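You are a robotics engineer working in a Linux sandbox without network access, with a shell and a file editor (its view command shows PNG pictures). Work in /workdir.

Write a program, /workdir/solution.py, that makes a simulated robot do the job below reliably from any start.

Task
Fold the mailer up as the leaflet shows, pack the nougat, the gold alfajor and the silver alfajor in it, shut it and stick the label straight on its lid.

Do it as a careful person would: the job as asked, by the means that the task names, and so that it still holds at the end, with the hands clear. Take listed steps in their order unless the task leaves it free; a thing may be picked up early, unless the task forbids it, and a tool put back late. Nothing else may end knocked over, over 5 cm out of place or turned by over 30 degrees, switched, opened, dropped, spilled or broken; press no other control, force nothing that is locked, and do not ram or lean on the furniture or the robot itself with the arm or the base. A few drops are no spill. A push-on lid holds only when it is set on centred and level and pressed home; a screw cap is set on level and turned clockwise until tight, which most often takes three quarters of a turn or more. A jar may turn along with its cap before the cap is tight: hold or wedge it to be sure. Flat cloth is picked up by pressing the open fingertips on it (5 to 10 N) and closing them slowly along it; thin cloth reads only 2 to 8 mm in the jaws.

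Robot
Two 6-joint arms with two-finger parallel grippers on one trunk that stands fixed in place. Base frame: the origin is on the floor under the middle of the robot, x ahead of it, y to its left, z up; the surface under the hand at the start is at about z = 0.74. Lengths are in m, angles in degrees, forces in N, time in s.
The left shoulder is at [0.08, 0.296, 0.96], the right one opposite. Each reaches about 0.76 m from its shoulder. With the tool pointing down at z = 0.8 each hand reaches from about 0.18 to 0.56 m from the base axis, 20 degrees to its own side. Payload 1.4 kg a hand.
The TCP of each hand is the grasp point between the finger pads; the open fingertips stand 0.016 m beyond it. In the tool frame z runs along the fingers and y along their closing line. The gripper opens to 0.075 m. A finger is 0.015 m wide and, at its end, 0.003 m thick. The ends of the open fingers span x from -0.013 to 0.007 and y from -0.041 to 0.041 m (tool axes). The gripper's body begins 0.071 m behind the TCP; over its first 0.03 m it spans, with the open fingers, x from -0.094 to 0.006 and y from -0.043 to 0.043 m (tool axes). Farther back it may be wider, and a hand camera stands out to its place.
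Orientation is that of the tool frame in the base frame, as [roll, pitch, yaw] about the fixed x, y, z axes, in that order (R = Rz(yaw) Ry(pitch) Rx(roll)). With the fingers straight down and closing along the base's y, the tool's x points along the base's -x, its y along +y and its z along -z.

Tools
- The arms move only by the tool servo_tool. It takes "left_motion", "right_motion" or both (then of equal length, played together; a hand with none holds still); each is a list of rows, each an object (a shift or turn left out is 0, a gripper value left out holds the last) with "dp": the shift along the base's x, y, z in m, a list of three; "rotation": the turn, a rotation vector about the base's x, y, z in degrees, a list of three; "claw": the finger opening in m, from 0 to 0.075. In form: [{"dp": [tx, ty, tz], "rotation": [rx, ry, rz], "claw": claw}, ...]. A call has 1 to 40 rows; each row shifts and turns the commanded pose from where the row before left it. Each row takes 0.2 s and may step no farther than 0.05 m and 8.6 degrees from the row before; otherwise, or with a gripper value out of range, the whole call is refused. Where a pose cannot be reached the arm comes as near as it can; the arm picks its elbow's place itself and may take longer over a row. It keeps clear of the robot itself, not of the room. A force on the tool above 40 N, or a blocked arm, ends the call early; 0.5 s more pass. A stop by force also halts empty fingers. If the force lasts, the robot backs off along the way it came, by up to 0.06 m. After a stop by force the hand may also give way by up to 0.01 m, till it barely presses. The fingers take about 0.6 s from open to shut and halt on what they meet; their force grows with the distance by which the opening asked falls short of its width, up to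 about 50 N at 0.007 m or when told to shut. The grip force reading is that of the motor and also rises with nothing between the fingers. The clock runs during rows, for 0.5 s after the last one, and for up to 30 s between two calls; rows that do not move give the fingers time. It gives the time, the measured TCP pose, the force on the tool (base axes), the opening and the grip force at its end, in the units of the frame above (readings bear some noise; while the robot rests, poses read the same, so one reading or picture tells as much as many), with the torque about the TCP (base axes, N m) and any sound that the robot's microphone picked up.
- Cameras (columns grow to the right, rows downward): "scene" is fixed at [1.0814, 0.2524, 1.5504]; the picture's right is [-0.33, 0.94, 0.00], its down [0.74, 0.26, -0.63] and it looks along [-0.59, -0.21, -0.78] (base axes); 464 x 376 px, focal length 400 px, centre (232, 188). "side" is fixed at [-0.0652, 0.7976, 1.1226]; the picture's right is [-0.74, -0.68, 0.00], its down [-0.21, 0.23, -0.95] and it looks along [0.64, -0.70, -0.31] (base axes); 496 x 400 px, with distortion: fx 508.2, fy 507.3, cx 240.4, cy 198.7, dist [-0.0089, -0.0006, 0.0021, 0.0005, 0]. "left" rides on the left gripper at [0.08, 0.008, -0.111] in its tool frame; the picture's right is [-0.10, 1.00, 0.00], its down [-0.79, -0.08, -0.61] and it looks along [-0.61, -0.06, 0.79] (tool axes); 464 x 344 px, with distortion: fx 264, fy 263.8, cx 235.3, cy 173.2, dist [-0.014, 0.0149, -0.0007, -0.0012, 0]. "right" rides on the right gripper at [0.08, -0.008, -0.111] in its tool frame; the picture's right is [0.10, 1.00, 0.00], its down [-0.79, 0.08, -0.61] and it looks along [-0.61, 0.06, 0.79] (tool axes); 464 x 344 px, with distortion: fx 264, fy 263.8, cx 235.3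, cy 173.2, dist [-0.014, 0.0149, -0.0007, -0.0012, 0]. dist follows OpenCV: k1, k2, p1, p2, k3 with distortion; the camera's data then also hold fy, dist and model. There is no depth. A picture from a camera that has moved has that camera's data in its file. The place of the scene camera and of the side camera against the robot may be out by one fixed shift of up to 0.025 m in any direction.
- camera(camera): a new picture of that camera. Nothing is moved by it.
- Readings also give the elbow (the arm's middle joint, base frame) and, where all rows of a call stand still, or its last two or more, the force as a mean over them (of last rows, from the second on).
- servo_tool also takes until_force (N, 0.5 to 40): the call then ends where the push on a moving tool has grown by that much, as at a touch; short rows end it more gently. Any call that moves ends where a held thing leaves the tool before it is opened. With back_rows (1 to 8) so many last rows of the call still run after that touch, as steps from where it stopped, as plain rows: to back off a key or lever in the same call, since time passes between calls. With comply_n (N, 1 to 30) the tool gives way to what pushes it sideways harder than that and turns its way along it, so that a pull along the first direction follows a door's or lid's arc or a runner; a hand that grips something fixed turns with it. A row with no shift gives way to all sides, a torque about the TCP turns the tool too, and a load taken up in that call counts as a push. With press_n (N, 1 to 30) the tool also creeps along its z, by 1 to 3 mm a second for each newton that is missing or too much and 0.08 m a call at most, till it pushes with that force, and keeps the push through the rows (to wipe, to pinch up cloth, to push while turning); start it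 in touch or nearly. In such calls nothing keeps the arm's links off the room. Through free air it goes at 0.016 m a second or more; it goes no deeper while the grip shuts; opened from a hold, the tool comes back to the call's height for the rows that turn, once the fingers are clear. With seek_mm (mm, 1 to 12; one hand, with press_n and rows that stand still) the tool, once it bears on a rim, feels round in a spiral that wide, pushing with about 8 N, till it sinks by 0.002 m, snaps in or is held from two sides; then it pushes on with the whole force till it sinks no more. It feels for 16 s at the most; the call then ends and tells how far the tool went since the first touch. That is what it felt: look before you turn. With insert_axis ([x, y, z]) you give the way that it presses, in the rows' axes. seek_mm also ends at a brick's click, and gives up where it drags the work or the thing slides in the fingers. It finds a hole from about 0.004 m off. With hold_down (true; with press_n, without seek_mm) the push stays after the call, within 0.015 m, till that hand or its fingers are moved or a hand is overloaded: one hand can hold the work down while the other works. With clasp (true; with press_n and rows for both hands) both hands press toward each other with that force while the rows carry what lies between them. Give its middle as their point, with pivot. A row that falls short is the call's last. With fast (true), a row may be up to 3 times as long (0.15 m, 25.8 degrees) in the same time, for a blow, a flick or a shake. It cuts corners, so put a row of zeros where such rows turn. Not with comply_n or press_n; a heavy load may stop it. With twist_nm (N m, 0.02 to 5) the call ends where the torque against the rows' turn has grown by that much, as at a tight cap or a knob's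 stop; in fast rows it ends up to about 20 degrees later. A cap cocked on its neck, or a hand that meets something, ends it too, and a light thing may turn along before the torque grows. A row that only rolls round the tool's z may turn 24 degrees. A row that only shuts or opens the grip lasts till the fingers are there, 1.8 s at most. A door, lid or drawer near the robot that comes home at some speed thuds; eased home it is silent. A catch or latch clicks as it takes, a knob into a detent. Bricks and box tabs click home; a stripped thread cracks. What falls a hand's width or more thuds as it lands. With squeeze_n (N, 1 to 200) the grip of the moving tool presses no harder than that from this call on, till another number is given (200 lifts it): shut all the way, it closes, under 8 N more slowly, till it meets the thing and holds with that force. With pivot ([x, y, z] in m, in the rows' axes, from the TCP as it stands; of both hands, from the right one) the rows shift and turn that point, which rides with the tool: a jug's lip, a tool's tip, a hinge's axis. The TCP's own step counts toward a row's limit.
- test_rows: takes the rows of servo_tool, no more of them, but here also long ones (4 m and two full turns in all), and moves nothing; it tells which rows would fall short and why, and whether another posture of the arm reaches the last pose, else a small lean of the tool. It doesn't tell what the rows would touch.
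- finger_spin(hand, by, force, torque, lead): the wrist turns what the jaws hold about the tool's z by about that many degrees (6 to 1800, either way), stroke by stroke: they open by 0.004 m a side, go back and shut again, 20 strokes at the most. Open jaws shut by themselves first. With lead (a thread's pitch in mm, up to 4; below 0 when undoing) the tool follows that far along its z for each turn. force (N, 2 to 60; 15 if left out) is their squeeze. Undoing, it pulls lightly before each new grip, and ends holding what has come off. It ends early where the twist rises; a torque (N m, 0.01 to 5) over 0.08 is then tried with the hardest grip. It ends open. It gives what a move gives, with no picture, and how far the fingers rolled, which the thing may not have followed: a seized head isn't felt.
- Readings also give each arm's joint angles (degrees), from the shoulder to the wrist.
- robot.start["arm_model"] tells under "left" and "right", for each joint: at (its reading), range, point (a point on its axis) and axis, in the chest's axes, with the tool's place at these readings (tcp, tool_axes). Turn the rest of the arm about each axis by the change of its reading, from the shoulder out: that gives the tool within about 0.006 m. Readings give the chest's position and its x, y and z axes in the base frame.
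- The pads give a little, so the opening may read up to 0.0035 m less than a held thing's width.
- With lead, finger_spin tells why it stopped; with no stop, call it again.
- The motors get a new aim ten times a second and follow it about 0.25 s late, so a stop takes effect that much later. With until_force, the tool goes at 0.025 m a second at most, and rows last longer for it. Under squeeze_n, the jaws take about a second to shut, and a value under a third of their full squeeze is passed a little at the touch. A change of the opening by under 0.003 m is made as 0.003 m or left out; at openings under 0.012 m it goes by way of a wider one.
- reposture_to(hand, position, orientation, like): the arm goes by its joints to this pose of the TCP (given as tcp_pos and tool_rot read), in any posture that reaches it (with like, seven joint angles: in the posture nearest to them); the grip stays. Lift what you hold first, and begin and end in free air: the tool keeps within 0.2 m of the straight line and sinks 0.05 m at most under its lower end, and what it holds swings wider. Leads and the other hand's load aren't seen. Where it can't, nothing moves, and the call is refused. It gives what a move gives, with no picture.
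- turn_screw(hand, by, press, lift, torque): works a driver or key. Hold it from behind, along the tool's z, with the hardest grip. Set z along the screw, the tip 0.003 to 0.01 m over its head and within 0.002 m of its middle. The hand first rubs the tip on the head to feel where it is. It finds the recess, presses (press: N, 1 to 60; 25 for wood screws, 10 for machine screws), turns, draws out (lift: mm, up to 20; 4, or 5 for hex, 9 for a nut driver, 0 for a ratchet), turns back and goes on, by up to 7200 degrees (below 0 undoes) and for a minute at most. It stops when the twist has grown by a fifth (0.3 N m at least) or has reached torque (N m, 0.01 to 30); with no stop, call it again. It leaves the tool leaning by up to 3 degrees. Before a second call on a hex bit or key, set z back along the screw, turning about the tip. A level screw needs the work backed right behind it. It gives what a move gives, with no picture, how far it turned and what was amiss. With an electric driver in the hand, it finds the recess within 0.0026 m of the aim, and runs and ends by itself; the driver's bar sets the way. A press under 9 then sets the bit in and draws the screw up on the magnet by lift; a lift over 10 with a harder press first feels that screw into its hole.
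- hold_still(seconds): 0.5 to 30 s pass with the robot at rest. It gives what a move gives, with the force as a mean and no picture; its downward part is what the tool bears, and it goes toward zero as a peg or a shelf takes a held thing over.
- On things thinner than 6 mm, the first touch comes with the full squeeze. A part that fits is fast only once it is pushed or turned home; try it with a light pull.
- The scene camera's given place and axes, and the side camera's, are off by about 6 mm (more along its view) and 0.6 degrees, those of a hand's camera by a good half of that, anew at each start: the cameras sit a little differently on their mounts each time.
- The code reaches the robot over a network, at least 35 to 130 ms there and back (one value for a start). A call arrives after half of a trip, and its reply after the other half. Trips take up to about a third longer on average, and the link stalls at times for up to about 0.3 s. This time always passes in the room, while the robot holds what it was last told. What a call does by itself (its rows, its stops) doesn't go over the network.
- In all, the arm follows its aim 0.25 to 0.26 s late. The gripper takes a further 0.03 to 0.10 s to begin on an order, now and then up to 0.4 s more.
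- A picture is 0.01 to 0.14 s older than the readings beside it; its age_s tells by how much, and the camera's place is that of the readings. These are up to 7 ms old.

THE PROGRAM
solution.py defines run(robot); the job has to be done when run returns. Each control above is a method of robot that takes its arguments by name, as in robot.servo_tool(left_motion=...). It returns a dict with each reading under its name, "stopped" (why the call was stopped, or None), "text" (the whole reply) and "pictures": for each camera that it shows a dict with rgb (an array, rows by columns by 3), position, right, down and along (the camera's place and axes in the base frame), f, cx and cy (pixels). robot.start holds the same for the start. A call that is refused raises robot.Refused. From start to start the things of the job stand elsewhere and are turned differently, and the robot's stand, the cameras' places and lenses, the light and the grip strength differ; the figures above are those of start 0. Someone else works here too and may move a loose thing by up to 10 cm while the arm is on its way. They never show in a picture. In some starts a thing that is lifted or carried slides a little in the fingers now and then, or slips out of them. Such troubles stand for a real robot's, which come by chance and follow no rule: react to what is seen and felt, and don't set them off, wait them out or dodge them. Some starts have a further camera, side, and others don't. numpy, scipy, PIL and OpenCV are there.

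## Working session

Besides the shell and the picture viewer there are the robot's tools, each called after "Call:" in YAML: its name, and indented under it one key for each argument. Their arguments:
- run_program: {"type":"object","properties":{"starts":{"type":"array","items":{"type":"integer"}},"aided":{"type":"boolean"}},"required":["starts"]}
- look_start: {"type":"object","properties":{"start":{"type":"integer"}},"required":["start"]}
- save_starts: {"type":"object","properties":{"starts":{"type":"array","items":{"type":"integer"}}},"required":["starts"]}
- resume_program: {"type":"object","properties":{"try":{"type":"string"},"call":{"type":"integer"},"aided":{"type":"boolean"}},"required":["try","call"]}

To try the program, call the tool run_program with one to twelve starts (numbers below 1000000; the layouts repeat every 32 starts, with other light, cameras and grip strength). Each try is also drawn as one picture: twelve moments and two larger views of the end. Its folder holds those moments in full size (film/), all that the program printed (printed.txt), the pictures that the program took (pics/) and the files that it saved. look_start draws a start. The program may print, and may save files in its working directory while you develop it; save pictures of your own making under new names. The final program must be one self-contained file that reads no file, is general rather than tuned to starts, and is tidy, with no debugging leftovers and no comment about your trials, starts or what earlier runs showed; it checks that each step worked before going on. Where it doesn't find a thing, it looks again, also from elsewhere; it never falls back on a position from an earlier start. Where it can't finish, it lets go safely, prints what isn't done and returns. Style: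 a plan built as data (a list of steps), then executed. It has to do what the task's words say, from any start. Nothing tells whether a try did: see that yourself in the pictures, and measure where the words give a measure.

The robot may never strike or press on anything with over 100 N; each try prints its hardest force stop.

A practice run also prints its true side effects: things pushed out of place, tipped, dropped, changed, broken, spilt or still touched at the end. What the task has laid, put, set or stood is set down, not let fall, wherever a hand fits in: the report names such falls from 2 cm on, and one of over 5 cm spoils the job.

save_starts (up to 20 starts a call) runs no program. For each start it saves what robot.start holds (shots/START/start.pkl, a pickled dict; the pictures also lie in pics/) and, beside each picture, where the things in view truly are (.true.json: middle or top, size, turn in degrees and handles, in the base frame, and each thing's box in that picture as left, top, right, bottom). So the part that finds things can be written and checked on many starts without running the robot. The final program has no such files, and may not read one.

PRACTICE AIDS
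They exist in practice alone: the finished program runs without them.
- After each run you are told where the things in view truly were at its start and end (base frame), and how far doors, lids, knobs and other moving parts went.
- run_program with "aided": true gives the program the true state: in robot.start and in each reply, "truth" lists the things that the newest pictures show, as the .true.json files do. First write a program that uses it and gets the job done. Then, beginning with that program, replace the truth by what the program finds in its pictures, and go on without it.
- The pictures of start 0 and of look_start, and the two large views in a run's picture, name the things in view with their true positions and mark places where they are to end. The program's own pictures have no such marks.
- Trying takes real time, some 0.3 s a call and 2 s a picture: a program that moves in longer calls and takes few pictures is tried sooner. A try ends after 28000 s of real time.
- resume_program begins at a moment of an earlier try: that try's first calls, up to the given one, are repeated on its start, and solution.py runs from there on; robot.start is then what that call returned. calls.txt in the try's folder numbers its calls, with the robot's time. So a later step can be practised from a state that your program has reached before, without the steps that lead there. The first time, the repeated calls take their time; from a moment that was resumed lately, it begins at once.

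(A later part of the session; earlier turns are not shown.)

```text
truly, at the start (base frame, m): mailer middle [0.411, 0.157, 0.741], turned -82.0 degrees; nougat middle [0.734, 0.351, 0.748], turned -145.0 degrees; mailer inside top [0.414, 0.157, 0.743], turned -82.0 degrees; gold alfajor middle [0.411, -0.157, 0.749], turned 151.0 degrees; silver alfajor middle [0.381, -0.282, 0.749], turned -17.0 degrees; label middle [0.508, -0.173, 0.815], turned -72.0 degrees; mailer left front ear middle [0.308, 0.247, 0.741], turned to -0.0 degrees (shut 90.0, open 0.0); mailer front wall middle [0.321, 0.144, 0.741], turned to -0.0 degrees (shut 90.0, open 0.0); mailer left outer wall middle [0.393, 0.276, 0.741], turned to -0.0 degrees (shut 90.0, open 0.0); mailer left wall top middle [0.388, 0.315, 0.741], turned to 0.0 degrees (shut 90.0, open 0.0); mailer right inner wall middle [0.439, -0.04, 0.741], turned to 0.0 degrees (shut 90.0, open 0.0); mailer right front ear middle [0.337, 0.041, 0.741], turned to -0.0 degrees (shut 90.0, open 0.0); mailer right wall top middle [0.433, -0.001, 0.741], turned to 0.0 degrees (shut 90.0, open 0.0); mailer left inner wall middle [0.382, 0.354, 0.741], turned to 0.0 degrees (shut 90.0, open 0.0); mailer left back ear middle [0.484, 0.272, 0.741], turned to 0.0 degrees (shut 90.0, open 0.0); mailer right outer wall middle [0.428, 0.038, 0.741], turned to -0.0 degrees (shut 90.0, open 0.0)
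truly, at the end (base frame, m): mailer middle [0.448, -0.002, 0.741], turned -89.0 degrees; nougat middle [0.446, -0.04, 0.751], turned 175.0 degrees; mailer inside top [0.452, -0.002, 0.743], turned -89.0 degrees; gold alfajor middle [0.456, 0.018, 0.752], turned 141.0 degrees; silver alfajor middle [0.456, 0.016, 0.77], turned -77.0 degrees; label middle [0.446, -0.018, 0.814], turned -92.0 degrees; steel spout middle [0.341, -0.575, 0.764], turned -90.0 degrees; soda charger middle [0.45, -0.555, 0.78], turned -90.0 degrees; mailer left wall top middle [0.447, 0.078, 0.814], turned to 90.5 degrees (shut 90.0, open 0.0); white filler sleeve middle [0.45, -0.61, 0.779], turned -90.0 degrees; dip tube middle [0.45, -0.665, 0.839], turned -90.0 degrees; mailer right wall top middle [0.448, -0.083, 0.815], turned to 85.0 degrees (shut 90.0, open 0.0); drying block middle [0.405, -0.61, 0.76], turned -90.0 degrees; mailer left front ear middle [0.417, 0.077, 0.777], turned to 89.5 degrees (shut 90.0, open 0.0); mailer right front ear middle [0.418, -0.083, 0.777], turned to 89.5 degrees (shut 90.0, open 0.0); mailer left outer wall middle [0.447, 0.081, 0.778], turned to 89.6 degrees (shut 90.0, open 0.0)
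truly, parts that move: mailer left front ear turns from 90 (shut) to 0 (open) degrees: -0 at the start, -2.9 to 140.5 on the way, 89.5 at the end; mailer front wall turns from 90 (shut) to 0 (open) degrees: -0 at the start, -0 to 137 on the way, 89.3 at the end; mailer left outer wall turns from 90 (shut) to 0 (open) degrees: -0 at the start, -0 to 90.3 on the way, 89.6 at the end; mailer left wall top turns from 90 (shut) to 0 (open) degrees: 0 at the start, -0.1 to 99.4 on the way, 90.5 at the end; mailer right inner wall turns from 90 (shut) to 0 (open) degrees: 0 at the start, 0 to 122 on the way, 94.9 at the end; mailer right front ear turns from 90 (shut) to 0 (open) degrees: -0 at the start, -2.9 to 140.8 on the way, 89.5 at the end; mailer right wall top turns from 90 (shut) to 0 (open) degrees: 0 at the start, -0.2 to 90.5 on the way, 85 at the end; mailer left inner wall turns from 90 (shut) to 0 (open) degrees: 0 at the start, -0.2 to 110.8 on the way, 88.9 at the end
reached 54 sim 1350 real 2046 cpu 89

start 287: the program ran to its end; ended at 1320 s after 737 calls; force stops 0; side effects: none; picture: runs/078_start287/film.png
truly, at the start (base frame, m): mailer middle [0.434, 0.032, 0.741], turned -57.0 degrees; nougat middle [0.73, 0.266, 0.748], turned 61.0 degrees; mailer inside top [0.437, 0.034, 0.743], turned -57.0 degrees; gold alfajor middle [0.428, -0.188, 0.749], turned 112.0 degrees; silver alfajor middle [0.538, -0.401, 0.749], turned -139.0 degrees; label middle [0.533, -0.27, 0.815], turned -90.0 degrees; mailer left front ear middle [0.302, 0.07, 0.741], turned to -0.0 degrees (shut 90.0, open 0.0); mailer left outer wall middle [0.368, 0.132, 0.741], turned to -0.0 degrees (shut 90.0, open 0.0); mailer left wall top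 middle [0.346, 0.166, 0.741], turned to 0.0 degrees (shut 90.0, open 0.0); mailer left inner wall middle [0.324, 0.198, 0.741], turned to 0.0 degrees (shut 90.0, open 0.0); mailer front wall middle [0.359, -0.018, 0.741], turned to -0.0 degrees (shut 90.0, open 0.0); mailer left back ear middle [0.451, 0.168, 0.741], turned to 0.0 degrees (shut 90.0, open 0.0); mailer back wall middle [0.51, 0.082, 0.741], turned to -0.0 degrees (shut 90.0, open 0.0); steel spout middle [0.341, -0.675, 0.764], turned -90.0 degrees; mailer right front ear middle [0.417, -0.104, 0.741], turned to -0.0 degrees (shut 90.0, open 0.0); mailer left lid wing middle [0.529, 0.213, 0.741], turned to 0.0 degrees (shut 90.0, open 0.0)
truly, at the end (base frame, m): mailer middle [0.413, -0.016, 0.741], turned -97.0 degrees; nougat middle [0.408, -0.053, 0.751], turned -15.0 degrees; mailer inside top [0.417, -0.016, 0.743], turned -97.0 degrees; gold alfajor middle [0.42, 0.005, 0.752], turned 77.0 degrees; silver alfajor middle [0.42, 0.003, 0.77], turned -179.0 degrees; label middle [0.407, -0.035, 0.814], turned -98.0 degrees; mailer right wall top middle [0.403, -0.095, 0.815], turned to 87.4 degrees (shut 90.0, open 0.0); mailer left wall top middle [0.423, 0.064, 0.815], turned to 89.4 degrees (shut 90.0, open 0.0); mailer left front ear middle [0.393, 0.068, 0.777], turned to 89.5 degrees (shut 90.0, open 0.0); mailer right front ear middle [0.373, -0.091, 0.777], turned to 89.5 degrees (shut 90.0, open 0.0); mailer right outer wall middle [0.402, -0.099, 0.778], turned to 89.6 degrees (shut 90.0, open 0.0); mailer left outer wall middle [0.423, 0.067, 0.778], turned to 89.6 degrees (shut 90.0, open 0.0); mailer right inner wall middle [0.403, -0.091, 0.779], turned to 92.0 degrees (shut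 90.0, open 0.0); mailer right lid wing middle [0.406, -0.088, 0.785], turned to 89.2 degrees (shut 90.0, open 0.0); mailer left inner wall middle [0.423, 0.06, 0.779], turned to 90.1 degrees (shut 90.0, open 0.0); mailer left lid wing middle [0.424, 0.056, 0.785], turned to 89.2 degrees (shut 90.0, open 0.0)
truly, parts that move: mailer left front ear turns from 90 (shut) to 0 (open) degrees: -0 at the start, -5.6 to 140.6 on the way, 89.5 at the end; mailer left outer wall turns from 90 (shut) to 0 (open) degrees: -0 at the start, -0 to 90.3 on the way, 89.6 at the end; mailer left wall top turns from 90 (shut) to 0 (open) degrees: 0 at the start, -0.1 to 99 on the way, 89.4 at the end; mailer left inner wall turns from 90 (shut) to 0 (open) degrees: 0 at the start, -0.1 to 110.8 on the way, 90.1 at the end; mailer front wall turns from 90 (shut) to 0 (open) degrees: -0 at the start, -0 to 138.8 on the way, 89.3 at the end; mailer left back ear turns from 90 (shut) to 0 (open) degrees: 0 at the start, 0 to 141.8 on the way, 89.5 at the end; mailer back wall turns from 90 (shut) to 0 (open) degrees: -0 at the start, -0.5 to 91 on the way, 91 at the end; mailer right front ear turns from 90 (shut) to 0 (open) degrees: -0 at the start, -5.6 to 140.7 on the way, 89.5 at the end
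reached 54 sim 1320 real 1902 cpu 92

start 277: the program ran to its end; ended at 1322 s after 735 calls; force stops 1, the hardest at 40 N; side effects: none; picture: runs/078_start277/film.png
truly, at the start (base frame, m): mailer middle [0.389, 0.141, 0.741], turned -81.0 degrees; nougat middle [0.506, 0.378, 0.748], turned -137.0 degrees; mailer inside top [0.393, 0.141, 0.743], turned -81.0 degrees; gold alfajor middle [0.318, -0.111, 0.749], turned 126.0 degrees; silver alfajor middle [0.412, -0.214, 0.749], turned 103.0 degrees; label middle [0.495, -0.212, 0.815], turned -98.0 degrees; mailer front wall middle [0.3, 0.126, 0.741], turned to -0.0 degrees (shut 90.0, open 0.0); mailer left outer wall middle [0.37, 0.259, 0.741], turned to -0.0 degrees (shut 90.0, open 0.0); mailer left front ear middle [0.285, 0.229, 0.741], turned to -0.0 degrees (shut 90.0, open 0.0); mailer left wall top middle [0.364, 0.299, 0.741], turned to 0.0 degrees (shut 90.0, open 0.0); mailer back wall middle [0.479, 0.155, 0.741], turned to -0.0 degrees (shut 90.0, open 0.0); mailer left back ear middle [0.461, 0.258, 0.741], turned to 0.0 degrees (shut 90.0, open 0.0); mailer left inner wall middle [0.358, 0.337, 0.741], turned to 0.0 degrees (shut 90.0, open 0.0); mailer right front ear middle [0.318, 0.024, 0.741], turned to -0.0 degrees (shut 90.0, open 0.0); mailer right outer wall middle [0.408, 0.022, 0.741], turned to -0.0 degrees (shut 90.0, open 0.0); mailer right back ear middle [0.494, 0.052, 0.741], turned to 0.0 degrees (shut 90.0, open 0.0)
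truly, at the end (base frame, m): mailer middle [0.419, 0.011, 0.741], turned -96.0 degrees; nougat middle [0.414, -0.03, 0.751], turned 171.0 degrees; mailer inside top [0.423, 0.01, 0.743], turned -96.0 degrees; gold alfajor middle [0.433, 0.03, 0.752], turned 45.0 degrees; silver alfajor middle [0.423, 0.031, 0.77], turned 103.0 degrees; label middle [0.416, -0.012, 0.814], turned -95.0 degrees; soda charger middle [0.4, -0.605, 0.78], turned -90.0 degrees; mailer left wall top middle [0.427, 0.09, 0.815], turned to 81.5 degrees (shut 90.0, open 0.0); mailer left front ear middle [0.397, 0.093, 0.777], turned to 89.5 degrees (shut 90.0, open 0.0); mailer left outer wall middle [0.428, 0.094, 0.778], turned to 89.7 degrees (shut 90.0, open 0.0); mailer left inner wall middle [0.427, 0.087, 0.78], turned to 97.9 degrees (shut 90.0, open 0.0); mailer left lid wing middle [0.429, 0.082, 0.785], turned to 89.2 degrees (shut 90.0, open 0.0); mailer right wall top middle [0.411, -0.069, 0.815], turned to 89.7 degrees (shut 90.0, open 0.0); label feeder middle [0.536, -0.218, 0.777], turned -98.0 degrees; mailer left back ear middle [0.456, 0.087, 0.776], turned to 89.5 degrees (shut 90.0, open 0.0); mailer right front ear middle [0.381, -0.066, 0.777], turned to 89.5 degrees (shut 90.0, open 0.0)
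truly, parts that move: mailer front wall turns from 90 (shut) to 0 (open) degrees: -0 at the start, -0 to 137.1 on the way, 89.3 at the end; mailer left outer wall turns from 90 (shut) to 0 (open) degrees: -0 at the start, -0 to 90.3 on the way, 89.7 at the end; mailer left front ear turns from 90 (shut) to 0 (open) degrees: -0 at the start, -3 to 140.2 on the way, 89.5 at the end; mailer left wall top turns from 90 (shut) to 0 (open) degrees: 0 at the start, 0 to 99.1 on the way, 81.5 at the end; mailer back wall turns from 90 (shut) to 0 (open) degrees: -0 at the start, -0.7 to 91 on the way, 91 at the end; mailer left back ear turns from 90 (shut) to 0 (open) degrees: 0 at the start, 0 to 141.3 on the way, 89.5 at the end; mailer left inner wall turns from 90 (shut) to 0 (open) degrees: 0 at the start, 0 to 108 on the way, 97.9 at the end; mailer right front ear turns from 90 (shut) to 0 (open) degrees: -0 at the start, -3.1 to 141.4 on the way, 89.5 at the end
reached 54 sim 1322 real 1860 cpu 92
```

```bash
cd /workdir; grep -n UNFINISHED runs/078*/log.txt | cut -c1-160; cat lg.sh; ls /tmp/*.py; tail -5 runs/078_start269/log.txt | cut -c1-600
```

```text
runs/078_start259/log.txt:71:UNFINISHED 5 the hands cannot get at it
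runs/078_start264/log.txt:368:UNFINISHED 29 the step Drag did not work
runs/078_start264/log.txt:438:UNFINISHED 29 the step Drag did not work
runs/078_start264/log.txt:508:UNFINISHED 29 the step Drag did not work
runs/078_start264/log.txt:578:UNFINISHED 29 the step Drag did not work
runs/078_start275/log.txt:470:UNFINISHED 48 the step Enter did not work
runs/078_start279/log.txt:486:UNFINISHED 51 the hands cannot get at it
runs/078_start279/log.txt:497:UNFINISHED 51 the hands cannot get at it
runs/078_start279/log.txt:507:UNFINISHED 51 the hands cannot get at it
runs/078_start279/log.txt:518:UNFINISHED 51 the hands cannot get at it
#!/bin/bash
# lg.sh RUN FROMSTEP TOSTEP [all]
f=/workdir/runs/$1/log.txt
awk -v a=$2 -v b=$3 '/^STEP /{on=($2>=a && $2<=b)} on' $f | grep -v -E "^== saved|^cut short|^left \[|^right \[|^scene \[|^calibration" | { if [ -z "$4" ]; then grep -v -E "^  (down|press|near|opening|leave|ease|up|dwell|around|shut|fold|roll) "; else cat; fi; } | sed -E 's/ hold (u|v|heading|pitch|roll)=[-0-9.e]+//g; s/  look \[[^]]*\]/ L/; s/ cost [0-9.]+//; s/ (f|Lfe|Rfe|Lbe|Rbe) 8[0-5]\/(8[0-5]|\?)//g; s/ (f|Lfe|Rfe|Lbe|Rbe)8[0-5]//g; s/ Rlidw1 / /; s/, 0\.74[12]\]/]/' | cut -c1-180
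/tmp/cases.py
/tmp/cfg.py
/tmp/drags.py
/tmp/dryall.py
/tmp/dryorder.py
/tmp/dryplace.py
/tmp/e.py
/tmp/e1.py
/tmp/e2.py
/tmp/e3.py
/tmp/e4.py
/tmp/e5.py
/tmp/e6.py
/tmp/ed.py
/tmp/f.py
/tmp/front.py
/tmp/h.py
/tmp/inhand.py
/tmp/lay.py
/tmp/p23.py
/tmp/picat.py
/tmp/prof.py
/tmp/prys.py
/tmp/r1.py
/tmp/r2.py
/tmp/r3.py
/tmp/r4.py
/tmp/reach.py
/tmp/replay.py
/tmp/rolls.py
/tmp/s3.py
/tmp/s4.py
/tmp/scan.py
/tmp/scan2.py
/tmp/sub.py
/tmp/sv_opt.py
/tmp/t.py
/tmp/t2.py
/tmp/t3.py
/tmp/t4.py
/tmp/t5.py
/tmp/t6.py
/tmp/top.py
/tmp/w.py
/tmp/wing.py
  seek label 0.83 [ 0.435 -0.02 ] -2 err [ 1. -5.] -1
  dab     l off[-2 2 -2] F[-0.5 0.8 -2.1] lid92 Ri95 Rlidw89 Rt85 flap88 labe[0.446, -0.018, 0.814] M[0.448, -0.002, 0.741] 1
== saved 54 call 741 sim 1345 real 2040 {'camera': [246, 186, 246, 0], 'servo_tool': [411, 1308, 0, 1132], 'test_rows': [53, 62, 0, 0], 'hold_still': [27, 370, 0, 209], 'reposture_to': [4, 4, 0, 3]}
   [742 test_rows] every row is in reach
   label {'centre': [0.446, -0.018, 0.814], 'size': [0.055, 0.085, 0.0], 'yaw': -92.0, 'tilt': 3, 'foot_top_z': [0.812, 0.816]} [0.0, 0.0086]
```

```bash
cd /workdir && cat src/i_pack.py src/k_label.py
```

```text
# ---------------------------------------------------------------- packing

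GENTLE = 3.5
HEEL = vec(0.007, 0, TIP)


def grasp(hand, thing, centre, turn, pitch):
    """The stop with the open jaws round a thing, if that lay at this centre."""
    heading = bearing(hand, centre) + turn
    axes = facing(heading if thing.round else heading + wrap(yaw_of(thing.frame) - heading, 180), pitch)
    tool = tool_at(centre, axes, vec(-0.002, 0, TIP - 0.004))
    tool[..., 2, 3] = tool_at(EZ * (TABLE + 0.003), axes, HEEL)[..., 2, 3]
    return Stop(tool, min(0.075, 2 * thing.halves[1] + 0.024), touch=("table",))


class Drag(Action):
    """Draws a thing that the jaws cannot get at to a better place, with a fingertip on its top or hooked behind it.
    After a miss it tries the other way and a little deeper."""

    tries, PRESS, FAR = 6, 3.5, 0.66
    WAYS = np.array([rot(EZ, turn) @ EX * length for turn in range(0, 360, 15) for length in (0.04, 0.08, 0.12, 0.17)])

    def __init__(self, name, side):
        self.name, self.side, self.ignores, self.misses = name, side, (name,), 0

    def done(self, job):
        handy = self.name not in job.things or job.plan(Pick(self.name, self.side))[0] < min(0.7 + 0.2 * self.misses, 1.25)
        self.misses *= not handy
        return handy

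    def ways(self, job):
        """The shifts that leave the thing best within reach and clear of all else."""
        hand, thing, solids = job.rig.hands[self.side], job.things[self.name], job.solids(self.ignores)
        path = thing.frame[:3, 3] + np.multiply.outer(np.linspace(0, 1, 6), self.WAYS)
        clear = distances(path, {**solids, **solids_of(job.mailer)}).min(-1) - thing.halves[0]
        reach = np.linalg.norm((path[-1] - hand.chain.points[0])[:, :2], axis=1)
        tight = judge([Moment("later", job.mailer, {hand: grasp(hand, thing, path[-1], np.arange(-100, 101, 20)[:, None], 31)})], solids, ())[1].min(0)
        cost = ((reach - 0.43) / 0.15) ** 2 + 6 * tight + 5 * np.linalg.norm(self.WAYS, axis=1) + (np.maximum(0.06 - job.inside(path[-1]), 0) / 0.01) ** 2
        cost += (np.maximum(0.06 - clear[-1], 0) / 0.03) ** 2 + 100 * (clear < np.minimum(clear[0], 0.015) - 0.001).any(0)
        hooked = (np.linalg.norm((thing.frame[:3, 3] - hand.chain.points[0])[:2]) > self.FAR) != self.misses % 2
        return [(hand, way, hook) for hook in (hooked, not hooked) for way in self.WAYS[np.argsort(cost)[:3]]]

    def ranges(self, job, *way):
        return {"turn": (-100, 100), "lean": (10, 35, 64)}

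    def look(self, job):
        job.find(self.name)

    def script(self, job, p, hand, way, hook):
        thing = job.things[self.name]
        rim = thing.halves[0] if thing.round else 1 / np.max(np.abs(unit(way) @ thing.frame[:3, :2]) / thing.halves[:2])
        top = apply(thing.frame, EZ * thing.halves[2]) - (unit(way) * (rim + 0.009) + EZ * 0.006 if hook else EZ * 0.0025 * min(self.misses, 3))
        axes = rot(rot(EZ, bearing(hand, top)) @ EY, -p["lean"]) @ facing(bearing(hand, top) + p["turn"])
        down = Stop(tool_at(top, axes, foremost(axes, -EZ)), 0.0, -self.PRESS * EZ, ("table",))
        pulling = down.but(force=self.PRESS * (0.5 * unit(way) - EZ))
        there = pulling.but(way)
        stops = [("start", down.but(EZ * 0.055, force=NO_FORCE)), ("near", down.but(EZ * 0.015, force=NO_FORCE)), ("press", down.but(force=NO_FORCE)),
                 ("press", down), ("drag", pulling), ("drag", pulling.but(way / 2)), ("drag", there),
                 ("leave", there.but(force=NO_FORCE)), ("leave", there.but(EZ * 0.06, force=NO_FORCE))]
        return [Moment(phase, job.mailer, {hand: stop}) for phase, stop in stops]

    def run(self, job, script, hand, way, hook):
        before = job.things[self.name].frame
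        job.play(script, "near", 0.08)
        job.rig.settle([hand], 0.0015, 2)
        job.play(script, "press", 0.02)
        job.play(script, "drag", 0.04)
        job.play(script, "leave", 0.08)
        job.things[self.name].frame = pose(way / 2) @ before
        job.find(self.name)
        self.misses += gap(before, job.things[self.name].frame)[:3] @ unit(way) < 0.35 * np.linalg.norm(way)


class Pick(Action):
    """Takes a thing off the table with a gentle grip. A touch of the table tells how much higher the hand is than it reads,
    and so how much farther along the line of sight the thing lies."""

    tries = 3

    def __init__(self, name, side):
        self.name, self.side, self.ignores = name, side, (name,)

    def done(self, job):
        return self.name not in job.things

    def ways(self, job):
        return [(job.rig.hands[self.side],)]

    def ranges(self, job, hand):
        return {"turn": (-110, 110), "pitch": (24, 34, 38)}

    def look(self, job):
        job.find(self.name)

    def script(self, job, p, hand):
        thing = job.things[self.name]
        around = grasp(hand, thing, thing.frame[:3, 3], p["turn"], p["pitch"])
        held = around.but(claw=2 * thing.halves[1])
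        stops = [("start", around.but(EZ * 0.06)), ("near", around.but(EZ * 0.022)), ("around", around), ("lift", held.but(EZ * 0.01)), ("lift", held.but(EZ * 0.1))]
        return [Moment(phase, job.mailer, {hand: stop}) for phase, stop in stops]

    def run(self, job, script, hand):
        thing, rig, around = job.things[self.name], job.rig, stop_of(script, "around", hand)
        sight = thing.frame[:3, 3] - (hand.tool() @ hand.mount)[:3, 3]
        job.play(script, "near", 0.08)
        rig.settle([hand], 0.0015, 2)
        rig.move({hand: [around, around.but(-EZ * 0.004, force=-3 * EZ)]}, 0.04)
        farther = sight / sight[2] * np.clip(apply(hand.tool(), HEEL)[2] - TABLE, -0.012, 0.008)
        show_move(job, "felt %s" % (1000 * farther).round(), [hand])  #dev
        rig.move({hand: [around.but(EZ * farther[2]), around.but(farther)]}, 0.03)
        rig.settle([hand], 0.002, 2)
        show_move(job, "around", [hand])  #dev
        rig.grip(hand, 0.0, squeeze_n=GENTLE)
        grip = inv(hand.tool()) @ pose(farther) @ thing.frame
        grip[1, 3] = 0
        trace("  opening", hand.opening, hand.squeeze)  #dev
        if thing.fits(hand.opening) and not job.play(script, "lift", 0.08, jaws=False):
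            rig.wait(2.0)
        if thing.fits(hand.opening):
            hand.carries, hand.grip = job.things.pop(self.name), grip
        else:
            rig.grip(hand, 0.075, squeeze_n=200)
            rig.move({hand: script[0].stops[hand]}, 0.08)


class Put(Action):
    """Sets the thing that a hand carries down in the box."""

    def __init__(self, name, side, place):
        self.name, self.side, self.place = name, side, pose((*place, 0))

    def done(self, job):
        return self.name in job.packed

    def ways(self, job):
        return [(job.rig.hands[self.side],)]

    def ranges(self, job, hand):
        taken = math.degrees(math.acos(-hand.grip[2, 2]))
        return {"heading": (-20, 0, 20) if hand.carries.round else (-4, 0, 4), "pitch": (taken - 8, taken, taken + 8), "roll": (-10, 0, 10)}

    def script(self, job, p, hand):
        thing, frame = hand.carries, job.mailer.frame
        axes, place = facing(yaw_of(frame) + p["heading"], p["pitch"], p["roll"]), job.rest(thing, self.place)[:3, 3]
        slanted = np.abs((axes @ hand.grip[:3, :3])[..., 2, :]) @ thing.halves - thing.halves[2]
        tool = tool_at(apply(frame, place) + scaled(slanted + 0.002, EZ), axes, hand.grip[:3, 3])
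        down = Stop(tool, 2 * thing.halves[1], touch=("base", *job.packed))
        loose, out = down.but(claw=down.claw + 0.008), apply(frame, (-0.01, 0.5 * place[1], 0.115)) - apply(frame, place)
        stops = [("start", down.but(out)), ("down", down.but(EZ * 0.05)), ("down", down.but(EZ * 0.012)), ("set", down), ("open", loose),
                 ("leave", loose.but(EZ * 0.025)), ("leave", loose.but(out))]
        return [Moment(phase, job.mailer, {hand: stop}) for phase, stop in stops]

    def run(self, job, script, hand):
        done = job.play(script, "down", 0.06, jaws=False)
        job.check_grip(hand, done)
        job.rig.settle([hand], 0.0015, 2)
        job.play(script, "set", 0.03, jaws=False)
        job.packed[self.name], hand.carries = Thing(self.name, job.rest(hand.carries, inv(job.mailer.frame) @ hand.tool() @ hand.grip)), None
        job.rig.grip(hand, stop_of(script, "open", hand).claw, squeeze_n=200)
        job.play(script, "leave", 0.06)


# ---------------------------------------------------------------- the label
# Its x points from the end that the fingers hold to the far one.

LABEL_OVER_BOX = LOOKS["label"]._replace(ground="bare", turns=(-12, 0, 12))
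UPRIGHT_RANGES = {"heading": (-140, 140), "pitch": (-10, 10, 32), "roll": (-28, 0, 28)}
LAYING_RANGES = {"slope": (6, 8, 22), **UPRIGHT_RANGES}


def upright(job, p):
    return facing(yaw_of(job.mailer.frame) + p["heading"], p["pitch"], p["roll"])


def label_place(mailer, turn):
    return mailer.frame @ pose((0.002, -0.021, HEIGHT + CARD / 2), rot(EZ, turn))


def dab(point, axes):
    """The shut fingertips press the label on at a point."""
    spot = foremost(axes, -EZ)
    return Stop(tool_at(point, axes, spot), 0.0, -6 * EZ, ("lid",), spot)


def laying(job, p, hand, grip, turn):
    """The moments in which a label, held with this grip, is laid on the lid and held down while the fingers leave it."""
    place, other, axes = label_place(job.mailer, turn), job.other(hand), upright(job, p)
    held = Stop(place @ turn_about(EX * LABEL_LENGTH / 2, EY, p["slope"]) @ np.linalg.inv(grip), 0.0, touch=("lid", "front"))
    loose, down = held.but(EZ * 0.003, claw=0.008), dab(apply(place, EX * (LABEL_LENGTH / 2 - 0.013)), axes)
    light, watching = down.but(force=NO_FORCE), Stop(looking_at(place[:3, 3] + EZ * 0.05, axes, 0.11, 0.3), 0.0)
    stops = [("start", {hand: held.but(EZ * 0.045), other: watching}), ("near", {hand: held.but(EZ * 0.03), other: light.but(EZ * 0.075)}),
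             ("near", {hand: held.but(EZ * 0.014), other: light.but(EZ * 0.03)}), ("lay", {hand: held}), ("press", {other: light}), ("press", {other: down}),
             ("loose", {hand: loose}), ("out", {hand: loose.back(0.045)}), ("leave", {other: light}), ("leave", {other: light.but(EZ * 0.04)})]
    return [Moment(phase, job.mailer, stop) for phase, stop in stops]


def label_holder(job):
    return next((hand for hand in job.rig.hands.values() if hand.carries), None)


class Inspect(Action):
    """Takes a close look at the label on its feeder."""

    seen = False

    def done(self, job):
        return self.seen

    def ways(self, job):
        return [(job.rig.right,), (job.rig.left,)]

    def ranges(self, job, hand):
        return UPRIGHT_RANGES

    def look(self, job):
        pass

    def script(self, job, p, hand):
        return [Moment("start", job.mailer, {hand: Stop(looking_at(job.label[:3, 3], upright(job, p), 0.11, 0.3), 0.0)})]

    def run(self, job, script, hand):
        job.find("label")
        self.seen = True


class Peel(Action):
    """Pinches the end of the label that juts out from the feeder, with a grip that also serves to lay it, and lifts it off."""

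    tries, ignores, bite, misses = 4, ("label",), 0.015, 0
    name = "label"  #dev

    def done(self, job):
        return label_holder(job) is not None

    def ways(self, job):
        return [(hand, flip, turn) for hand in (job.rig.right, job.rig.left) for turn in (0, 180) for flip in (1, -1)]

    def ranges(self, job, *way):
        return {"aim": (-92, 92), "dip": (6, 8, 30), "v": (-0.015, 0, 0.015), **LAYING_RANGES}

    def held(self, p, flip, dip):
        """The tool's pose in the label's frame."""
        tip = np.stack(np.broadcast_arrays(self.bite - LABEL_LENGTH / 2 - 0.007 * np.abs(np.sin(np.radians(p["aim"]))), p["v"], 0), -1)
        return tool_at(tip, rot(EZ, p["aim"]) @ rot(EY, dip) @ np.array([flip * EY, flip * EZ, EX]).T, EZ * TIP)

    def script(self, job, p, hand, flip, turn):
        around = Stop(job.label @ self.held(p, flip, p["dip"]), 0.018 + 0.035 * np.tan(np.radians(p["dip"])), touch=("label feeder",))
        around = around.but(EZ * (0, -0.005, 0.005, -0.008)[self.misses % 4])
        shut, along = around.but(claw=0.0), job.label[:3, 0]
        stops = [("start", around.but(-along * 0.03)), ("around", around), ("shut", shut), ("lift", shut.but(EZ * 0.02 - along * 0.003)), ("lift", shut.but(EZ * 0.07 - along * 0.015))]
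        later = laying(job, p, hand, np.linalg.inv(self.held(p, flip, 0 * p["dip"])), turn)
        return [Moment(phase, job.mailer, {hand: stop}) for phase, stop in stops] + [Moment("later", job.mailer, later[k].stops) for k in (0, 3, 5, 7)]

    def run(self, job, script, hand, flip, turn):
        rig, label, around = job.rig, Thing("label", job.label), stop_of(script, "around", hand)
        for back in (0, 0.004, 0.008):
            rig.move({hand: around.but(-job.label[:3, 0] * back)}, 0.04)
            rig.settle([hand], 0.001, 2)
            rig.move({hand: Stop(hand.goal, 0.0)}, 0.02, rest=5)
            trace("  opening", hand.opening)  #dev
            if hand.opening < 0.0012:
                break
            rig.grip(hand, around.claw)
        grip = inv(hand.tool()) @ job.label
        bend = np.cross(grip[:3, 2], EY * np.sign(grip[1, 2]))
        grip = turn_about(EZ * TIP, bend, math.degrees(math.asin(np.linalg.norm(bend)))) @ grip
        if label.fits(hand.opening):
            job.play(script, "lift", 0.04, jaws=False)
        if label.fits(hand.opening):
            hand.carries, hand.grip = label, pose(grip[:3, 3] * (1, 0, 1), grip[:3, :3])
            job.fixtures.pop("label", None)
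        else:
            rig.grip(hand, around.claw)
            rig.move({hand: script[0].stops[hand]}, 0.04)
            self.bite, self.misses = self.bite + 0.002, self.misses + 1
            Inspect().perform(job)


class Stick(Action):
    """Lays the label on the lid. The other hand holds its far end down while the fingers let go of the near one."""

    name = "label"  #dev

    def done(self, job):
        return label_holder(job) is None

    def ways(self, job):
        return [(label_holder(job), turn) for turn in (0, 180)]

    def ranges(self, job, *way):
        return LAYING_RANGES

    def look(self, job):
        job.look()
        hand = label_holder(job)
        score, found = spot(job.views(), LABEL_OVER_BOX, hand.tool() @ hand.grip, (0.02, 0.02))
        show_find(job, "label", score, found)  #dev
        if score > job.SURE:
            hand.grip = inv(hand.tool()) @ found

    def script(self, job, p, hand, turn):
        return laying(job, p, hand, hand.grip, turn)

    def run(self, job, script, hand, turn):
        rig = job.rig
        job.play(script, "near", 0.06)
        rig.settle([hand], 0.001, 3)
        job.play(script, "lay", 0.02)
        job.play(script, "press", 0.03)
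        rig.wait(1.0)
        job.play(script, "loose", 0.02)
        job.play(script, "out", 0.03)
        hand.carries = None
        job.play(script, "leave", 0.06)


class Smooth(Action):
    """Presses the label on all over with a fingertip, after a look at how it lies."""

    DABS = [(0, 0), (-0.017, 0), (0.017, 0), (0.034, 0.019), (0, 0.019), (-0.034, 0.019), (-0.034, -0.019), (0, -0.019), (0.034, -0.019)]
    place, pressed = None, False
    name = "label"  #dev

    def done(self, job):
        return self.pressed

    def ways(self, job):
        return [(job.rig.left,), (job.rig.right,)]

    def ranges(self, job, hand):
        return UPRIGHT_RANGES

    def look(self, job):
        job.look()
        score, found = spot(job.views(), LABEL_OVER_BOX, label_place(job.mailer, 0), (0.025, 0.04))
        show_find(job, "label", score, found)  #dev
        self.place = found if score > job.SURE else None

    def script(self, job, p, hand):
        place, axes = label_place(job.mailer, 0) if self.place is None else self.place, upright(job, p)
        stops = [("start", Stop(looking_at(label_place(job.mailer, 0)[:3, 3], axes, 0.11, 0.3), 0.0))]
        for u, v in self.DABS:
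            down = dab(apply(place, (u, v, 0)), axes)
            light = down.but(force=NO_FORCE)
            stops += [("dab", stop) for stop in (light.but(EZ * 0.015), light, down, down, down, light, light.but(EZ * 0.015))]
        return [Moment(phase, job.mailer, {hand: stop}) for phase, stop in stops + [("dab", light.but(EZ * 0.06))]]

    def run(self, job, script, hand):
        if self.place is None:
            return
        job.play(script, "dab", 0.045)
        askew = wrap(yaw_of(self.place) - yaw_of(job.mailer.frame), 180)
        self.pressed = True
        if abs(askew) > 6:
            print(f"The label lies {abs(askew):.0f} degrees askew.")
```

```bash
cd /workdir && sed -n 300,440p runs/078_start264/log.txt | cut -c1-200
```

```text
  key lift ['left'] [(13.57, 2), (0.0, 0), (0.0, 0)] []
PLAN Drag nougat ['left', array([-0.17,  0.  ,  0.  ]), False] cost 0.07 worst 0.00 4 turn=-100 lean=49.4 call 420
   [421 test_rows] every row is in reach
   [423 test_rows] every row is in reach
  seek nougat 0.57 [0.795 0.302] -2 err [1. 2.] 0
miss left 0.0035 [  3.  89.  21.  20.  92. -98.]
  near    l off[9 1 9] F[-5.5 -1.6 3.1]  noug[0.787, 0.314, 0.748] M[0.42, 0.011, 0.741] -4
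miss left 0.0042 [  3.  91.  21.  18.  92. -98.]
miss left 0.0042 [  3.  91.  21.  18.  92. -98.]
   [431 servo_tool] stopped in row 9 (left hand): the arm was blocked (hand on something outside); the commanded pose is now the measured one
cut short stopped in row 9 (left hand): the arm was blocked (hand on something outside); the commanded pose is now the measured one []
  press   l off[ 5 1 17] F[-1.9 -0.8 -0.1]  noug[0.787, 0.314, 0.748] M[0.42, 0.011, 0.741] -4
miss left 0.0042 [  3.  91.  21.  18.  92. -98.]
  drag    l off[-13  3 -17] F[-2.4 -0.8 -0.5] Li98 Lt81 noug[0.787, 0.314, 0.748] M[0.42, 0.011, 0.741] -4
  leave   l off[-2 1 -3] F[-0.7 -0.4 0.6] Li98 Lt81 noug[0.787, 0.314, 0.748] M[0.42, 0.011, 0.741] -4
  seek nougat 0.56 [0.792 0.303] -3 err [-2.  3.] -1
PLAN Pick nougat ['left'] cost 994.98 worst 14.71 1 turn=-42.3 pitch=38 call 439
  key lift ['left'] [(14.71, 2), (0.0, 0), (0.0, 0)] []
PLAN Drag nougat ['left', array([-0.17,  0.  ,  0.  ]), np.False_] cost 0.10 worst 0.01 1 turn=-100 lean=52.3 call 439
   [440 test_rows] every row is in reach
  seek nougat 0.57 [0.796 0.302] -2 err [2. 2.] 0
  near    l off[-2 0 1] F[ 1.6 0.7 -1.4]  noug[0.787, 0.314, 0.748] M[0.42, 0.011, 0.741] -4
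  press   l off[1 0 1] F[-0.2 -0.1 -3.4]  noug[0.787, 0.314, 0.748] M[0.42, 0.011, 0.741] -4
  drag    l off[-11  4 -15] F[-3.6 -1.2 -0.4] Li98 Lt81 noug[0.787, 0.314, 0.748] M[0.42, 0.011, 0.741] -4
  leave   l off[-1 4 -1] F[-2.4 -0.9 1.6] Li98 Lt81 noug[0.787, 0.314, 0.748] M[0.42, 0.011, 0.741] -4
  seek nougat 0.55 [0.793 0.302] -3 err [-1.  2.] -1
PLAN Pick nougat ['left'] cost 1018.94 worst 14.87 1 turn=54.7 pitch=38 call 454
  key lift ['left'] [(14.87, 2), (0.0, 0), (0.0, 0)] []
PLAN Drag nougat ['left', array([-0.17,  0.  ,  0.  ]), False] cost 0.11 worst 0.00 4 turn=-100 lean=52.9 call 454
   [455 test_rows] every row is in reach
  seek nougat 0.56 [0.795 0.302] -3 err [1. 2.] -1
  near    l off[-1 2 1] F[ 0.3 -0. -0.6]  noug[0.787, 0.314, 0.748] M[0.42, 0.011, 0.741] -4
  press   l off[-1 1 4] F[ 1.2 0.6 -5.1]  noug[0.787, 0.314, 0.748] M[0.42, 0.011, 0.741] -4
  drag    l off[ -9  5 -13] F[-3.8 -1.3 -0.3] Li98 Lt81 noug[0.787, 0.314, 0.748] M[0.42, 0.011, 0.741] -4
  leave   l off[-1 4 0] F[-2.9 -1.  1.7] Li98 Lt81 noug[0.787, 0.314, 0.748] M[0.42, 0.011, 0.741] -4
  seek nougat 0.55 [0.794 0.303] -2 err [0. 3.] 0
PLAN Pick nougat ['left'] cost 1041.27 worst 15.01 1 turn=23.2 pitch=38 call 468
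  key lift ['left'] [(15.01, 2), (0.0, 0), (0.0, 0)] []
PLAN Drag nougat ['left', array([-0.17,  0.  ,  0.  ]), np.False_] cost 0.12 worst 0.01 1 turn=100 lean=53.5 call 468
   [469 test_rows] every row is in reach
  seek nougat 0.56 [0.798 0.305] -2 err [4. 5.] 0
  near    l off[-2 0 -1] F[ 2.1 -0. -0.1]  noug[0.787, 0.314, 0.748] M[0.42, 0.011, 0.741] -4
  press   l off[13 3 26] F[-1.9 0. -3.8]  noug[0.79, 0.315, 0.748] M[0.42, 0.011, 0.741] -4
  drag    l off[ -8  0 -11] F[ 1.9 -0.3 -4.5] Li98 Lt81 noug[0.782, 0.314, 0.748] M[0.42, 0.011, 0.741] -4
  leave   l off[ 0 2 -3] F[ 0.1 -0.  0.3] Li98 Lt81 noug[0.782, 0.314, 0.748] M[0.42, 0.011, 0.741] -4
  seek nougat 0.59 [0.792 0.305] -1 err [3. 5.] 1
PLAN Pick nougat ['left'] cost 991.12 worst 14.68 1 turn=-48.1 pitch=38 call 483
  key lift ['left'] [(14.68, 2), (0.0, 0), (0.0, 0)] []
PLAN Drag nougat ['left', array([-0.17,  0.  ,  0.  ]), False] cost 0.11 worst 0.00 4 turn=-100 lean=52.6 call 483
   [484 test_rows] every row is in reach
  seek nougat 0.54 [0.79 0.3 ] -3 err [ 1. -0.] -1
  near    l off[ 0 4 -1] F[-1.4 -0.6 1.4]  noug[0.782, 0.314, 0.748] M[0.42, 0.011, 0.741] -4
  press   l off[2 0 5] F[-1.1 -0. -3.6]  noug[0.782, 0.314, 0.748] M[0.42, 0.011, 0.741] -4
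  drag    l off[ -7  4 -11] F[-4.2 -1.3 -0.1] Li98 Lt81 noug[0.781, 0.314, 0.748] M[0.42, 0.011, 0.741] -4
  leave   l off[ 1 4 -1] F[-3.3 -1.3 2.3] Li98 Lt81 noug[0.781, 0.314, 0.748] M[0.42, 0.011, 0.741] -4
  seek nougat 0.55 [0.788 0.302] -3 err [0. 2.] -1
PLAN Pick nougat ['left'] cost 899.10 worst 14.04 1 turn=45.2 pitch=38 call 497
  key lift ['left'] [(14.04, 2), (0.0, 0), (0.0, 0)] []
PLAN Drag nougat ['left', array([-0.17,  0.  ,  0.  ]), np.False_] cost 0.09 worst 0.00 1 turn=100 lean=50.9 call 497
   [498 test_rows] every row is in reach
  seek nougat 0.56 [0.792 0.305] -1 err [4. 5.] 1
  near    l off[4 3 5] F[1.2 0.3 0.7]  noug[0.781, 0.314, 0.748] M[0.42, 0.011, 0.741] -4
  press   l off[8 4 5] F[-4.9 0.3 -1.7]  noug[0.782, 0.314, 0.748] M[0.42, 0.011, 0.741] -4
  drag    l off[ -7  1 -11] F[ 2.5 -0.4 -4.6] Li98 Lt81 noug[0.78, 0.314, 0.748] M[0.42, 0.011, 0.741] -4
  leave   l off[-1 2 -2] F[ 1. -0.1 -0.7] Li98 Lt81 noug[0.78, 0.314, 0.748] M[0.42, 0.011, 0.741] -4
  seek nougat 0.59 [0.79  0.305] -1 err [3. 5.] 1
PLAN Pick nougat ['left'] cost 942.17 worst 14.34 1 turn=-42.8 pitch=38 call 512
  key lift ['left'] [(14.34, 2), (0.0, 0), (0.0, 0)] []
UNFINISHED 29 the step Drag did not work
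== saved u29 call 512 sim 935 real 1248 {'camera': [192, 155, 192, 0], 'servo_tool': [268, 786, 0, 802], 'test_rows': [32, 42, 0, 0], 'hold_still': [18, 168, 0, 131], 'reposture_to': [2, 2, 0, 2]}
STEP 28 Move
   [513 test_rows] every row is in reach
  look [(23, 25), (267, 293), (218, 254)] err 3.8 -0.3 0.5 Lt 90/81 Li 90/98
shift 0.1 0.1 [ 0.42  0.01 -4.  ]
== saved 29x call 517 sim 940 real 1255 {'camera': [195, 156, 195, 0], 'servo_tool': [269, 790, 0, 808], 'test_rows': [33, 43, 0, 0], 'hold_still': [18, 168, 0, 131], 'reposture_to': [2, 2, 0, 2]}
STEP 29 Drag
PLAN Pick nougat ['left'] cost 942.17 worst 14.34 1 turn=-59.5 pitch=38 call 517
  key lift ['left'] [(14.34, 2), (0.0, 0), (0.0, 0)] []
PLAN Drag nougat ['left', array([-0.17,  0.  ,  0.  ]), False] cost 0.10 worst 0.00 4 turn=100 lean=51.7 call 517
   [518 test_rows] every row is in reach
  seek nougat 0.57 [0.789 0.302] -1 err [2. 2.] 1
  near    l off[1 6 2] F[ 2.6 -0.2 -0.7]  noug[0.78, 0.314, 0.748] M[0.42, 0.011, 0.741] -4
  press   l off[5 2 5] F[-0.8 0.2 -2.4]  noug[0.781, 0.314, 0.748] M[0.42, 0.011, 0.741] -4
  drag    l off[ -6  1 -11] F[ 0.5 -0.2 -3.4] Li98 Lt81 noug[0.781, 0.314, 0.748] M[0.42, 0.011, 0.741] -4
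  leave   l off[ 1 1 -2] F[ 0.5 0.1 -0.2] Li98 Lt81 noug[0.781, 0.314, 0.748] M[0.42, 0.011, 0.741] -4
  seek nougat 0.59 [0.791 0.305] -1 err [3. 5.] 1
PLAN Pick nougat ['left'] cost 965.68 worst 14.50 1 turn=-87.9 pitch=38 call 531
  key lift ['left'] [(14.5, 2), (0.0, 0), (0.0, 0)] []
PLAN Drag nougat ['left', array([-0.17,  0.  ,  0.  ]), np.False_] cost 0.10 worst 0.00 1 turn=100 lean=52.1 call 531
   [532 test_rows] every row is in reach
  seek nougat 0.56 [0.792 0.303] -1 err [4. 3.] 1
  near    l off[1 4 2] F[ 1.9 -0.1 0.4]  noug[0.781, 0.314, 0.748] M[0.42, 0.011, 0.741] -4
  press   l off[3 2 5] F[ 0.6 -0.1 -3.5]  noug[0.781, 0.314, 0.748] M[0.42, 0.011, 0.741] -4
  drag    l off[ -7  0 -11] F[ 0.6 -0.3 -3.7] Li98 Lt81 noug[0.781, 0.314, 0.748] M[0.42, 0.011, 0.741] -4
  leave   l off[-1 1 -2] F[ 1.1 0.1 -0.5] Li98 Lt81 noug[0.781, 0.314, 0.748] M[0.42, 0.011, 0.741] -4
  seek nougat 0.58 [0.791 0.305] -1 err [3. 5.] 1
PLAN Pick nougat ['left'] cost 965.58 worst 14.50 1 turn=-32 pitch=38 call 545
  key lift ['left'] [(14.5, 2), (0.0, 0), (0.0, 0)] []
PLAN Drag nougat ['left', array([-0.17,  0.  ,  0.  ]), False] cost 0.10 worst 0.01 4 turn=-100 lean=52.1 call 545
   [546 test_rows] every row is in reach
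  seek nougat 0.55 [0.789 0.3  ] -3 err [ 1. -0.] -1
  near    l off[1 4 2] F[-0.8 -0.5 1. ]  noug[0.781, 0.314, 0.748] M[0.42, 0.011, 0.741] -4
  press   l off[4 1 5] F[-1. -0.4 -3. ]  noug[0.781, 0.314, 0.748] M[0.42, 0.011, 0.741] -4
  drag    l off[ -6  4 -11] F[-5.1 -1.6 0.3] Li98 Lt81 noug[0.781, 0.314, 0.748] M[0.42, 0.011, 0.741] -4
  leave   l off[ 0 4 -1] F[-4.1 -1.4 2.6] Li98 Lt81 noug[0.781, 0.314, 0.748] M[0.42, 0.011, 0.741] -4
  seek nougat 0.56 [0.788 0.302] -2 err [0. 2.] 0
PLAN Pick nougat ['left'] cost 896.55 worst 14.02 1 turn=-40.4 pitch=38 call 559
  key lift ['left'] [(14.02, 2), (0.0, 0), (0.0, 0)] []
PLAN Drag nougat ['left', array([-0.17,  0.  ,  0.  ]), np.False_] cost 0.09 worst 0.00 1 turn=100 lean=50.8 call 559
   [560 test_rows] every row is in reach
  seek nougat 0.57 [0.792 0.304] -1 err [4. 4.] 1
  near    l off[3 2 7] F[ 1.9 0.1 -0.4]  noug[0.781, 0.314, 0.748] M[0.42, 0.011, 0.741] -4
  press   l off[7 3 5] F[-4.4 0.3 -2.5]  noug[0.781, 0.314, 0.748] M[0.42, 0.011, 0.741] -4
  drag    l off[ -7  0 -11] F[ 1.7 -0.3 -4.3] Li98 Lt81 noug[0.78, 0.314, 0.748] M[0.42, 0.011, 0.741] -4
  leave   l off[-1 1 -2] F[ 2.2 -0. -0.9] Li98 Lt81 noug[0.78, 0.314, 0.748] M[0.42, 0.011, 0.741] -4
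  seek nougat 0.59 [0.79  0.305] -1 err [3. 5.] 1
PLAN Pick nougat ['left'] cost 941.84 worst 14.34 1 turn=69 pitch=38 call 574
  key lift ['left'] [(14.34, 2), (0.0, 0), (0.0, 0)] []
PLAN Drag nougat ['left', array([-0.17,  0.  ,  0.  ]), False] cost 0.10 worst 0.01 4 turn=-100 lean=51.7 call 574
   [575 test_rows] every row is in reach
  seek nougat 0.55 [0.788 0.3  ] -3 err [ 1. -0.] -1
  near    l off[0 5 1] F[-1.3 -0.6 0.8]  noug[0.78, 0.314, 0.748] M[0.42, 0.011, 0.741] -4
  press   l off[3 2 5] F[-0.7 -0.4 -3.7]  noug[0.781, 0.314, 0.748] M[0.42, 0.011, 0.741] -4
  drag    l off[ -7  5 -11] F[-4.5 -1.5 -0.3] Li98 Lt81 noug[0.781, 0.314, 0.748] M[0.42, 0.011, 0.741] -4
  leave   l off[-2 4 -2] F[-3. -1.  1.6] Li98 Lt81 noug[0.781, 0.314, 0.748] M[0.42, 0.011, 0.741] -4
  seek nougat 0.55 [0.788 0.302] -2 err [0. 2.] 0
PLAN Pick nougat ['left'] cost 896.42 worst 14.02 1 turn=16.5 pitch=38 call 588
  key lift ['left'] [(14.02, 2), (0.0, 0), (0.0, 0)] []
PLAN Drag nougat ['left', array([-0.17,  0.  ,  0.  ]), np.False_] cost 0.09 worst 0.00 1 turn=100 lean=50.8 call 588
   [589 test_rows] every row is in reach
  seek nougat 0.57 [0.792 0.304] -1 err [4. 4.] 1
  near    l off[ 0 3 -2] F[1.7 0.2 1.4]  noug[0.781, 0.314, 0.748] M[0.42, 0.011, 0.741] -4
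  press   l off[5 3 5] F[-1.2 0.3 -2.1]  noug[0.782, 0.314, 0.748] M[0.42, 0.011, 0.741] -4
  drag    l off[ -7  2 -11] F[ 3. -0.4 -5.4] Li98 Lt81 noug[0.782, 0.314, 0.748] M[0.42, 0.011, 0.741] -4
  leave   l off[ 0 3 -2] F[ 2.3 0. -1.5] Li98 Lt81 noug[0.782, 0.314, 0.748] M[0.42, 0.011, 0.741] -4
  seek nougat 0.59 [0.791 0.304] 0 err [2. 4.] 2
PLAN Pick nougat ['left'] cost 964.40 worst 14.50 1 turn=-0.162 pitch=38 call 603
  key lift ['left'] [(14.5, 2), (0.0, 0), (0.0, 0)] []
UNFINISHED 29 the step Drag did not work
== saved u29x call 603 sim 1100 real 1418 {'camera': [231, 180, 231, 0], 'servo_tool': [313, 898, 0, 967], 'test_rows': [39, 53, 0, 0], 'hold_still': [18, 168, 0, 131], 'reposture_to': [2, 2, 0, 2]}
STEP 28 Move
```

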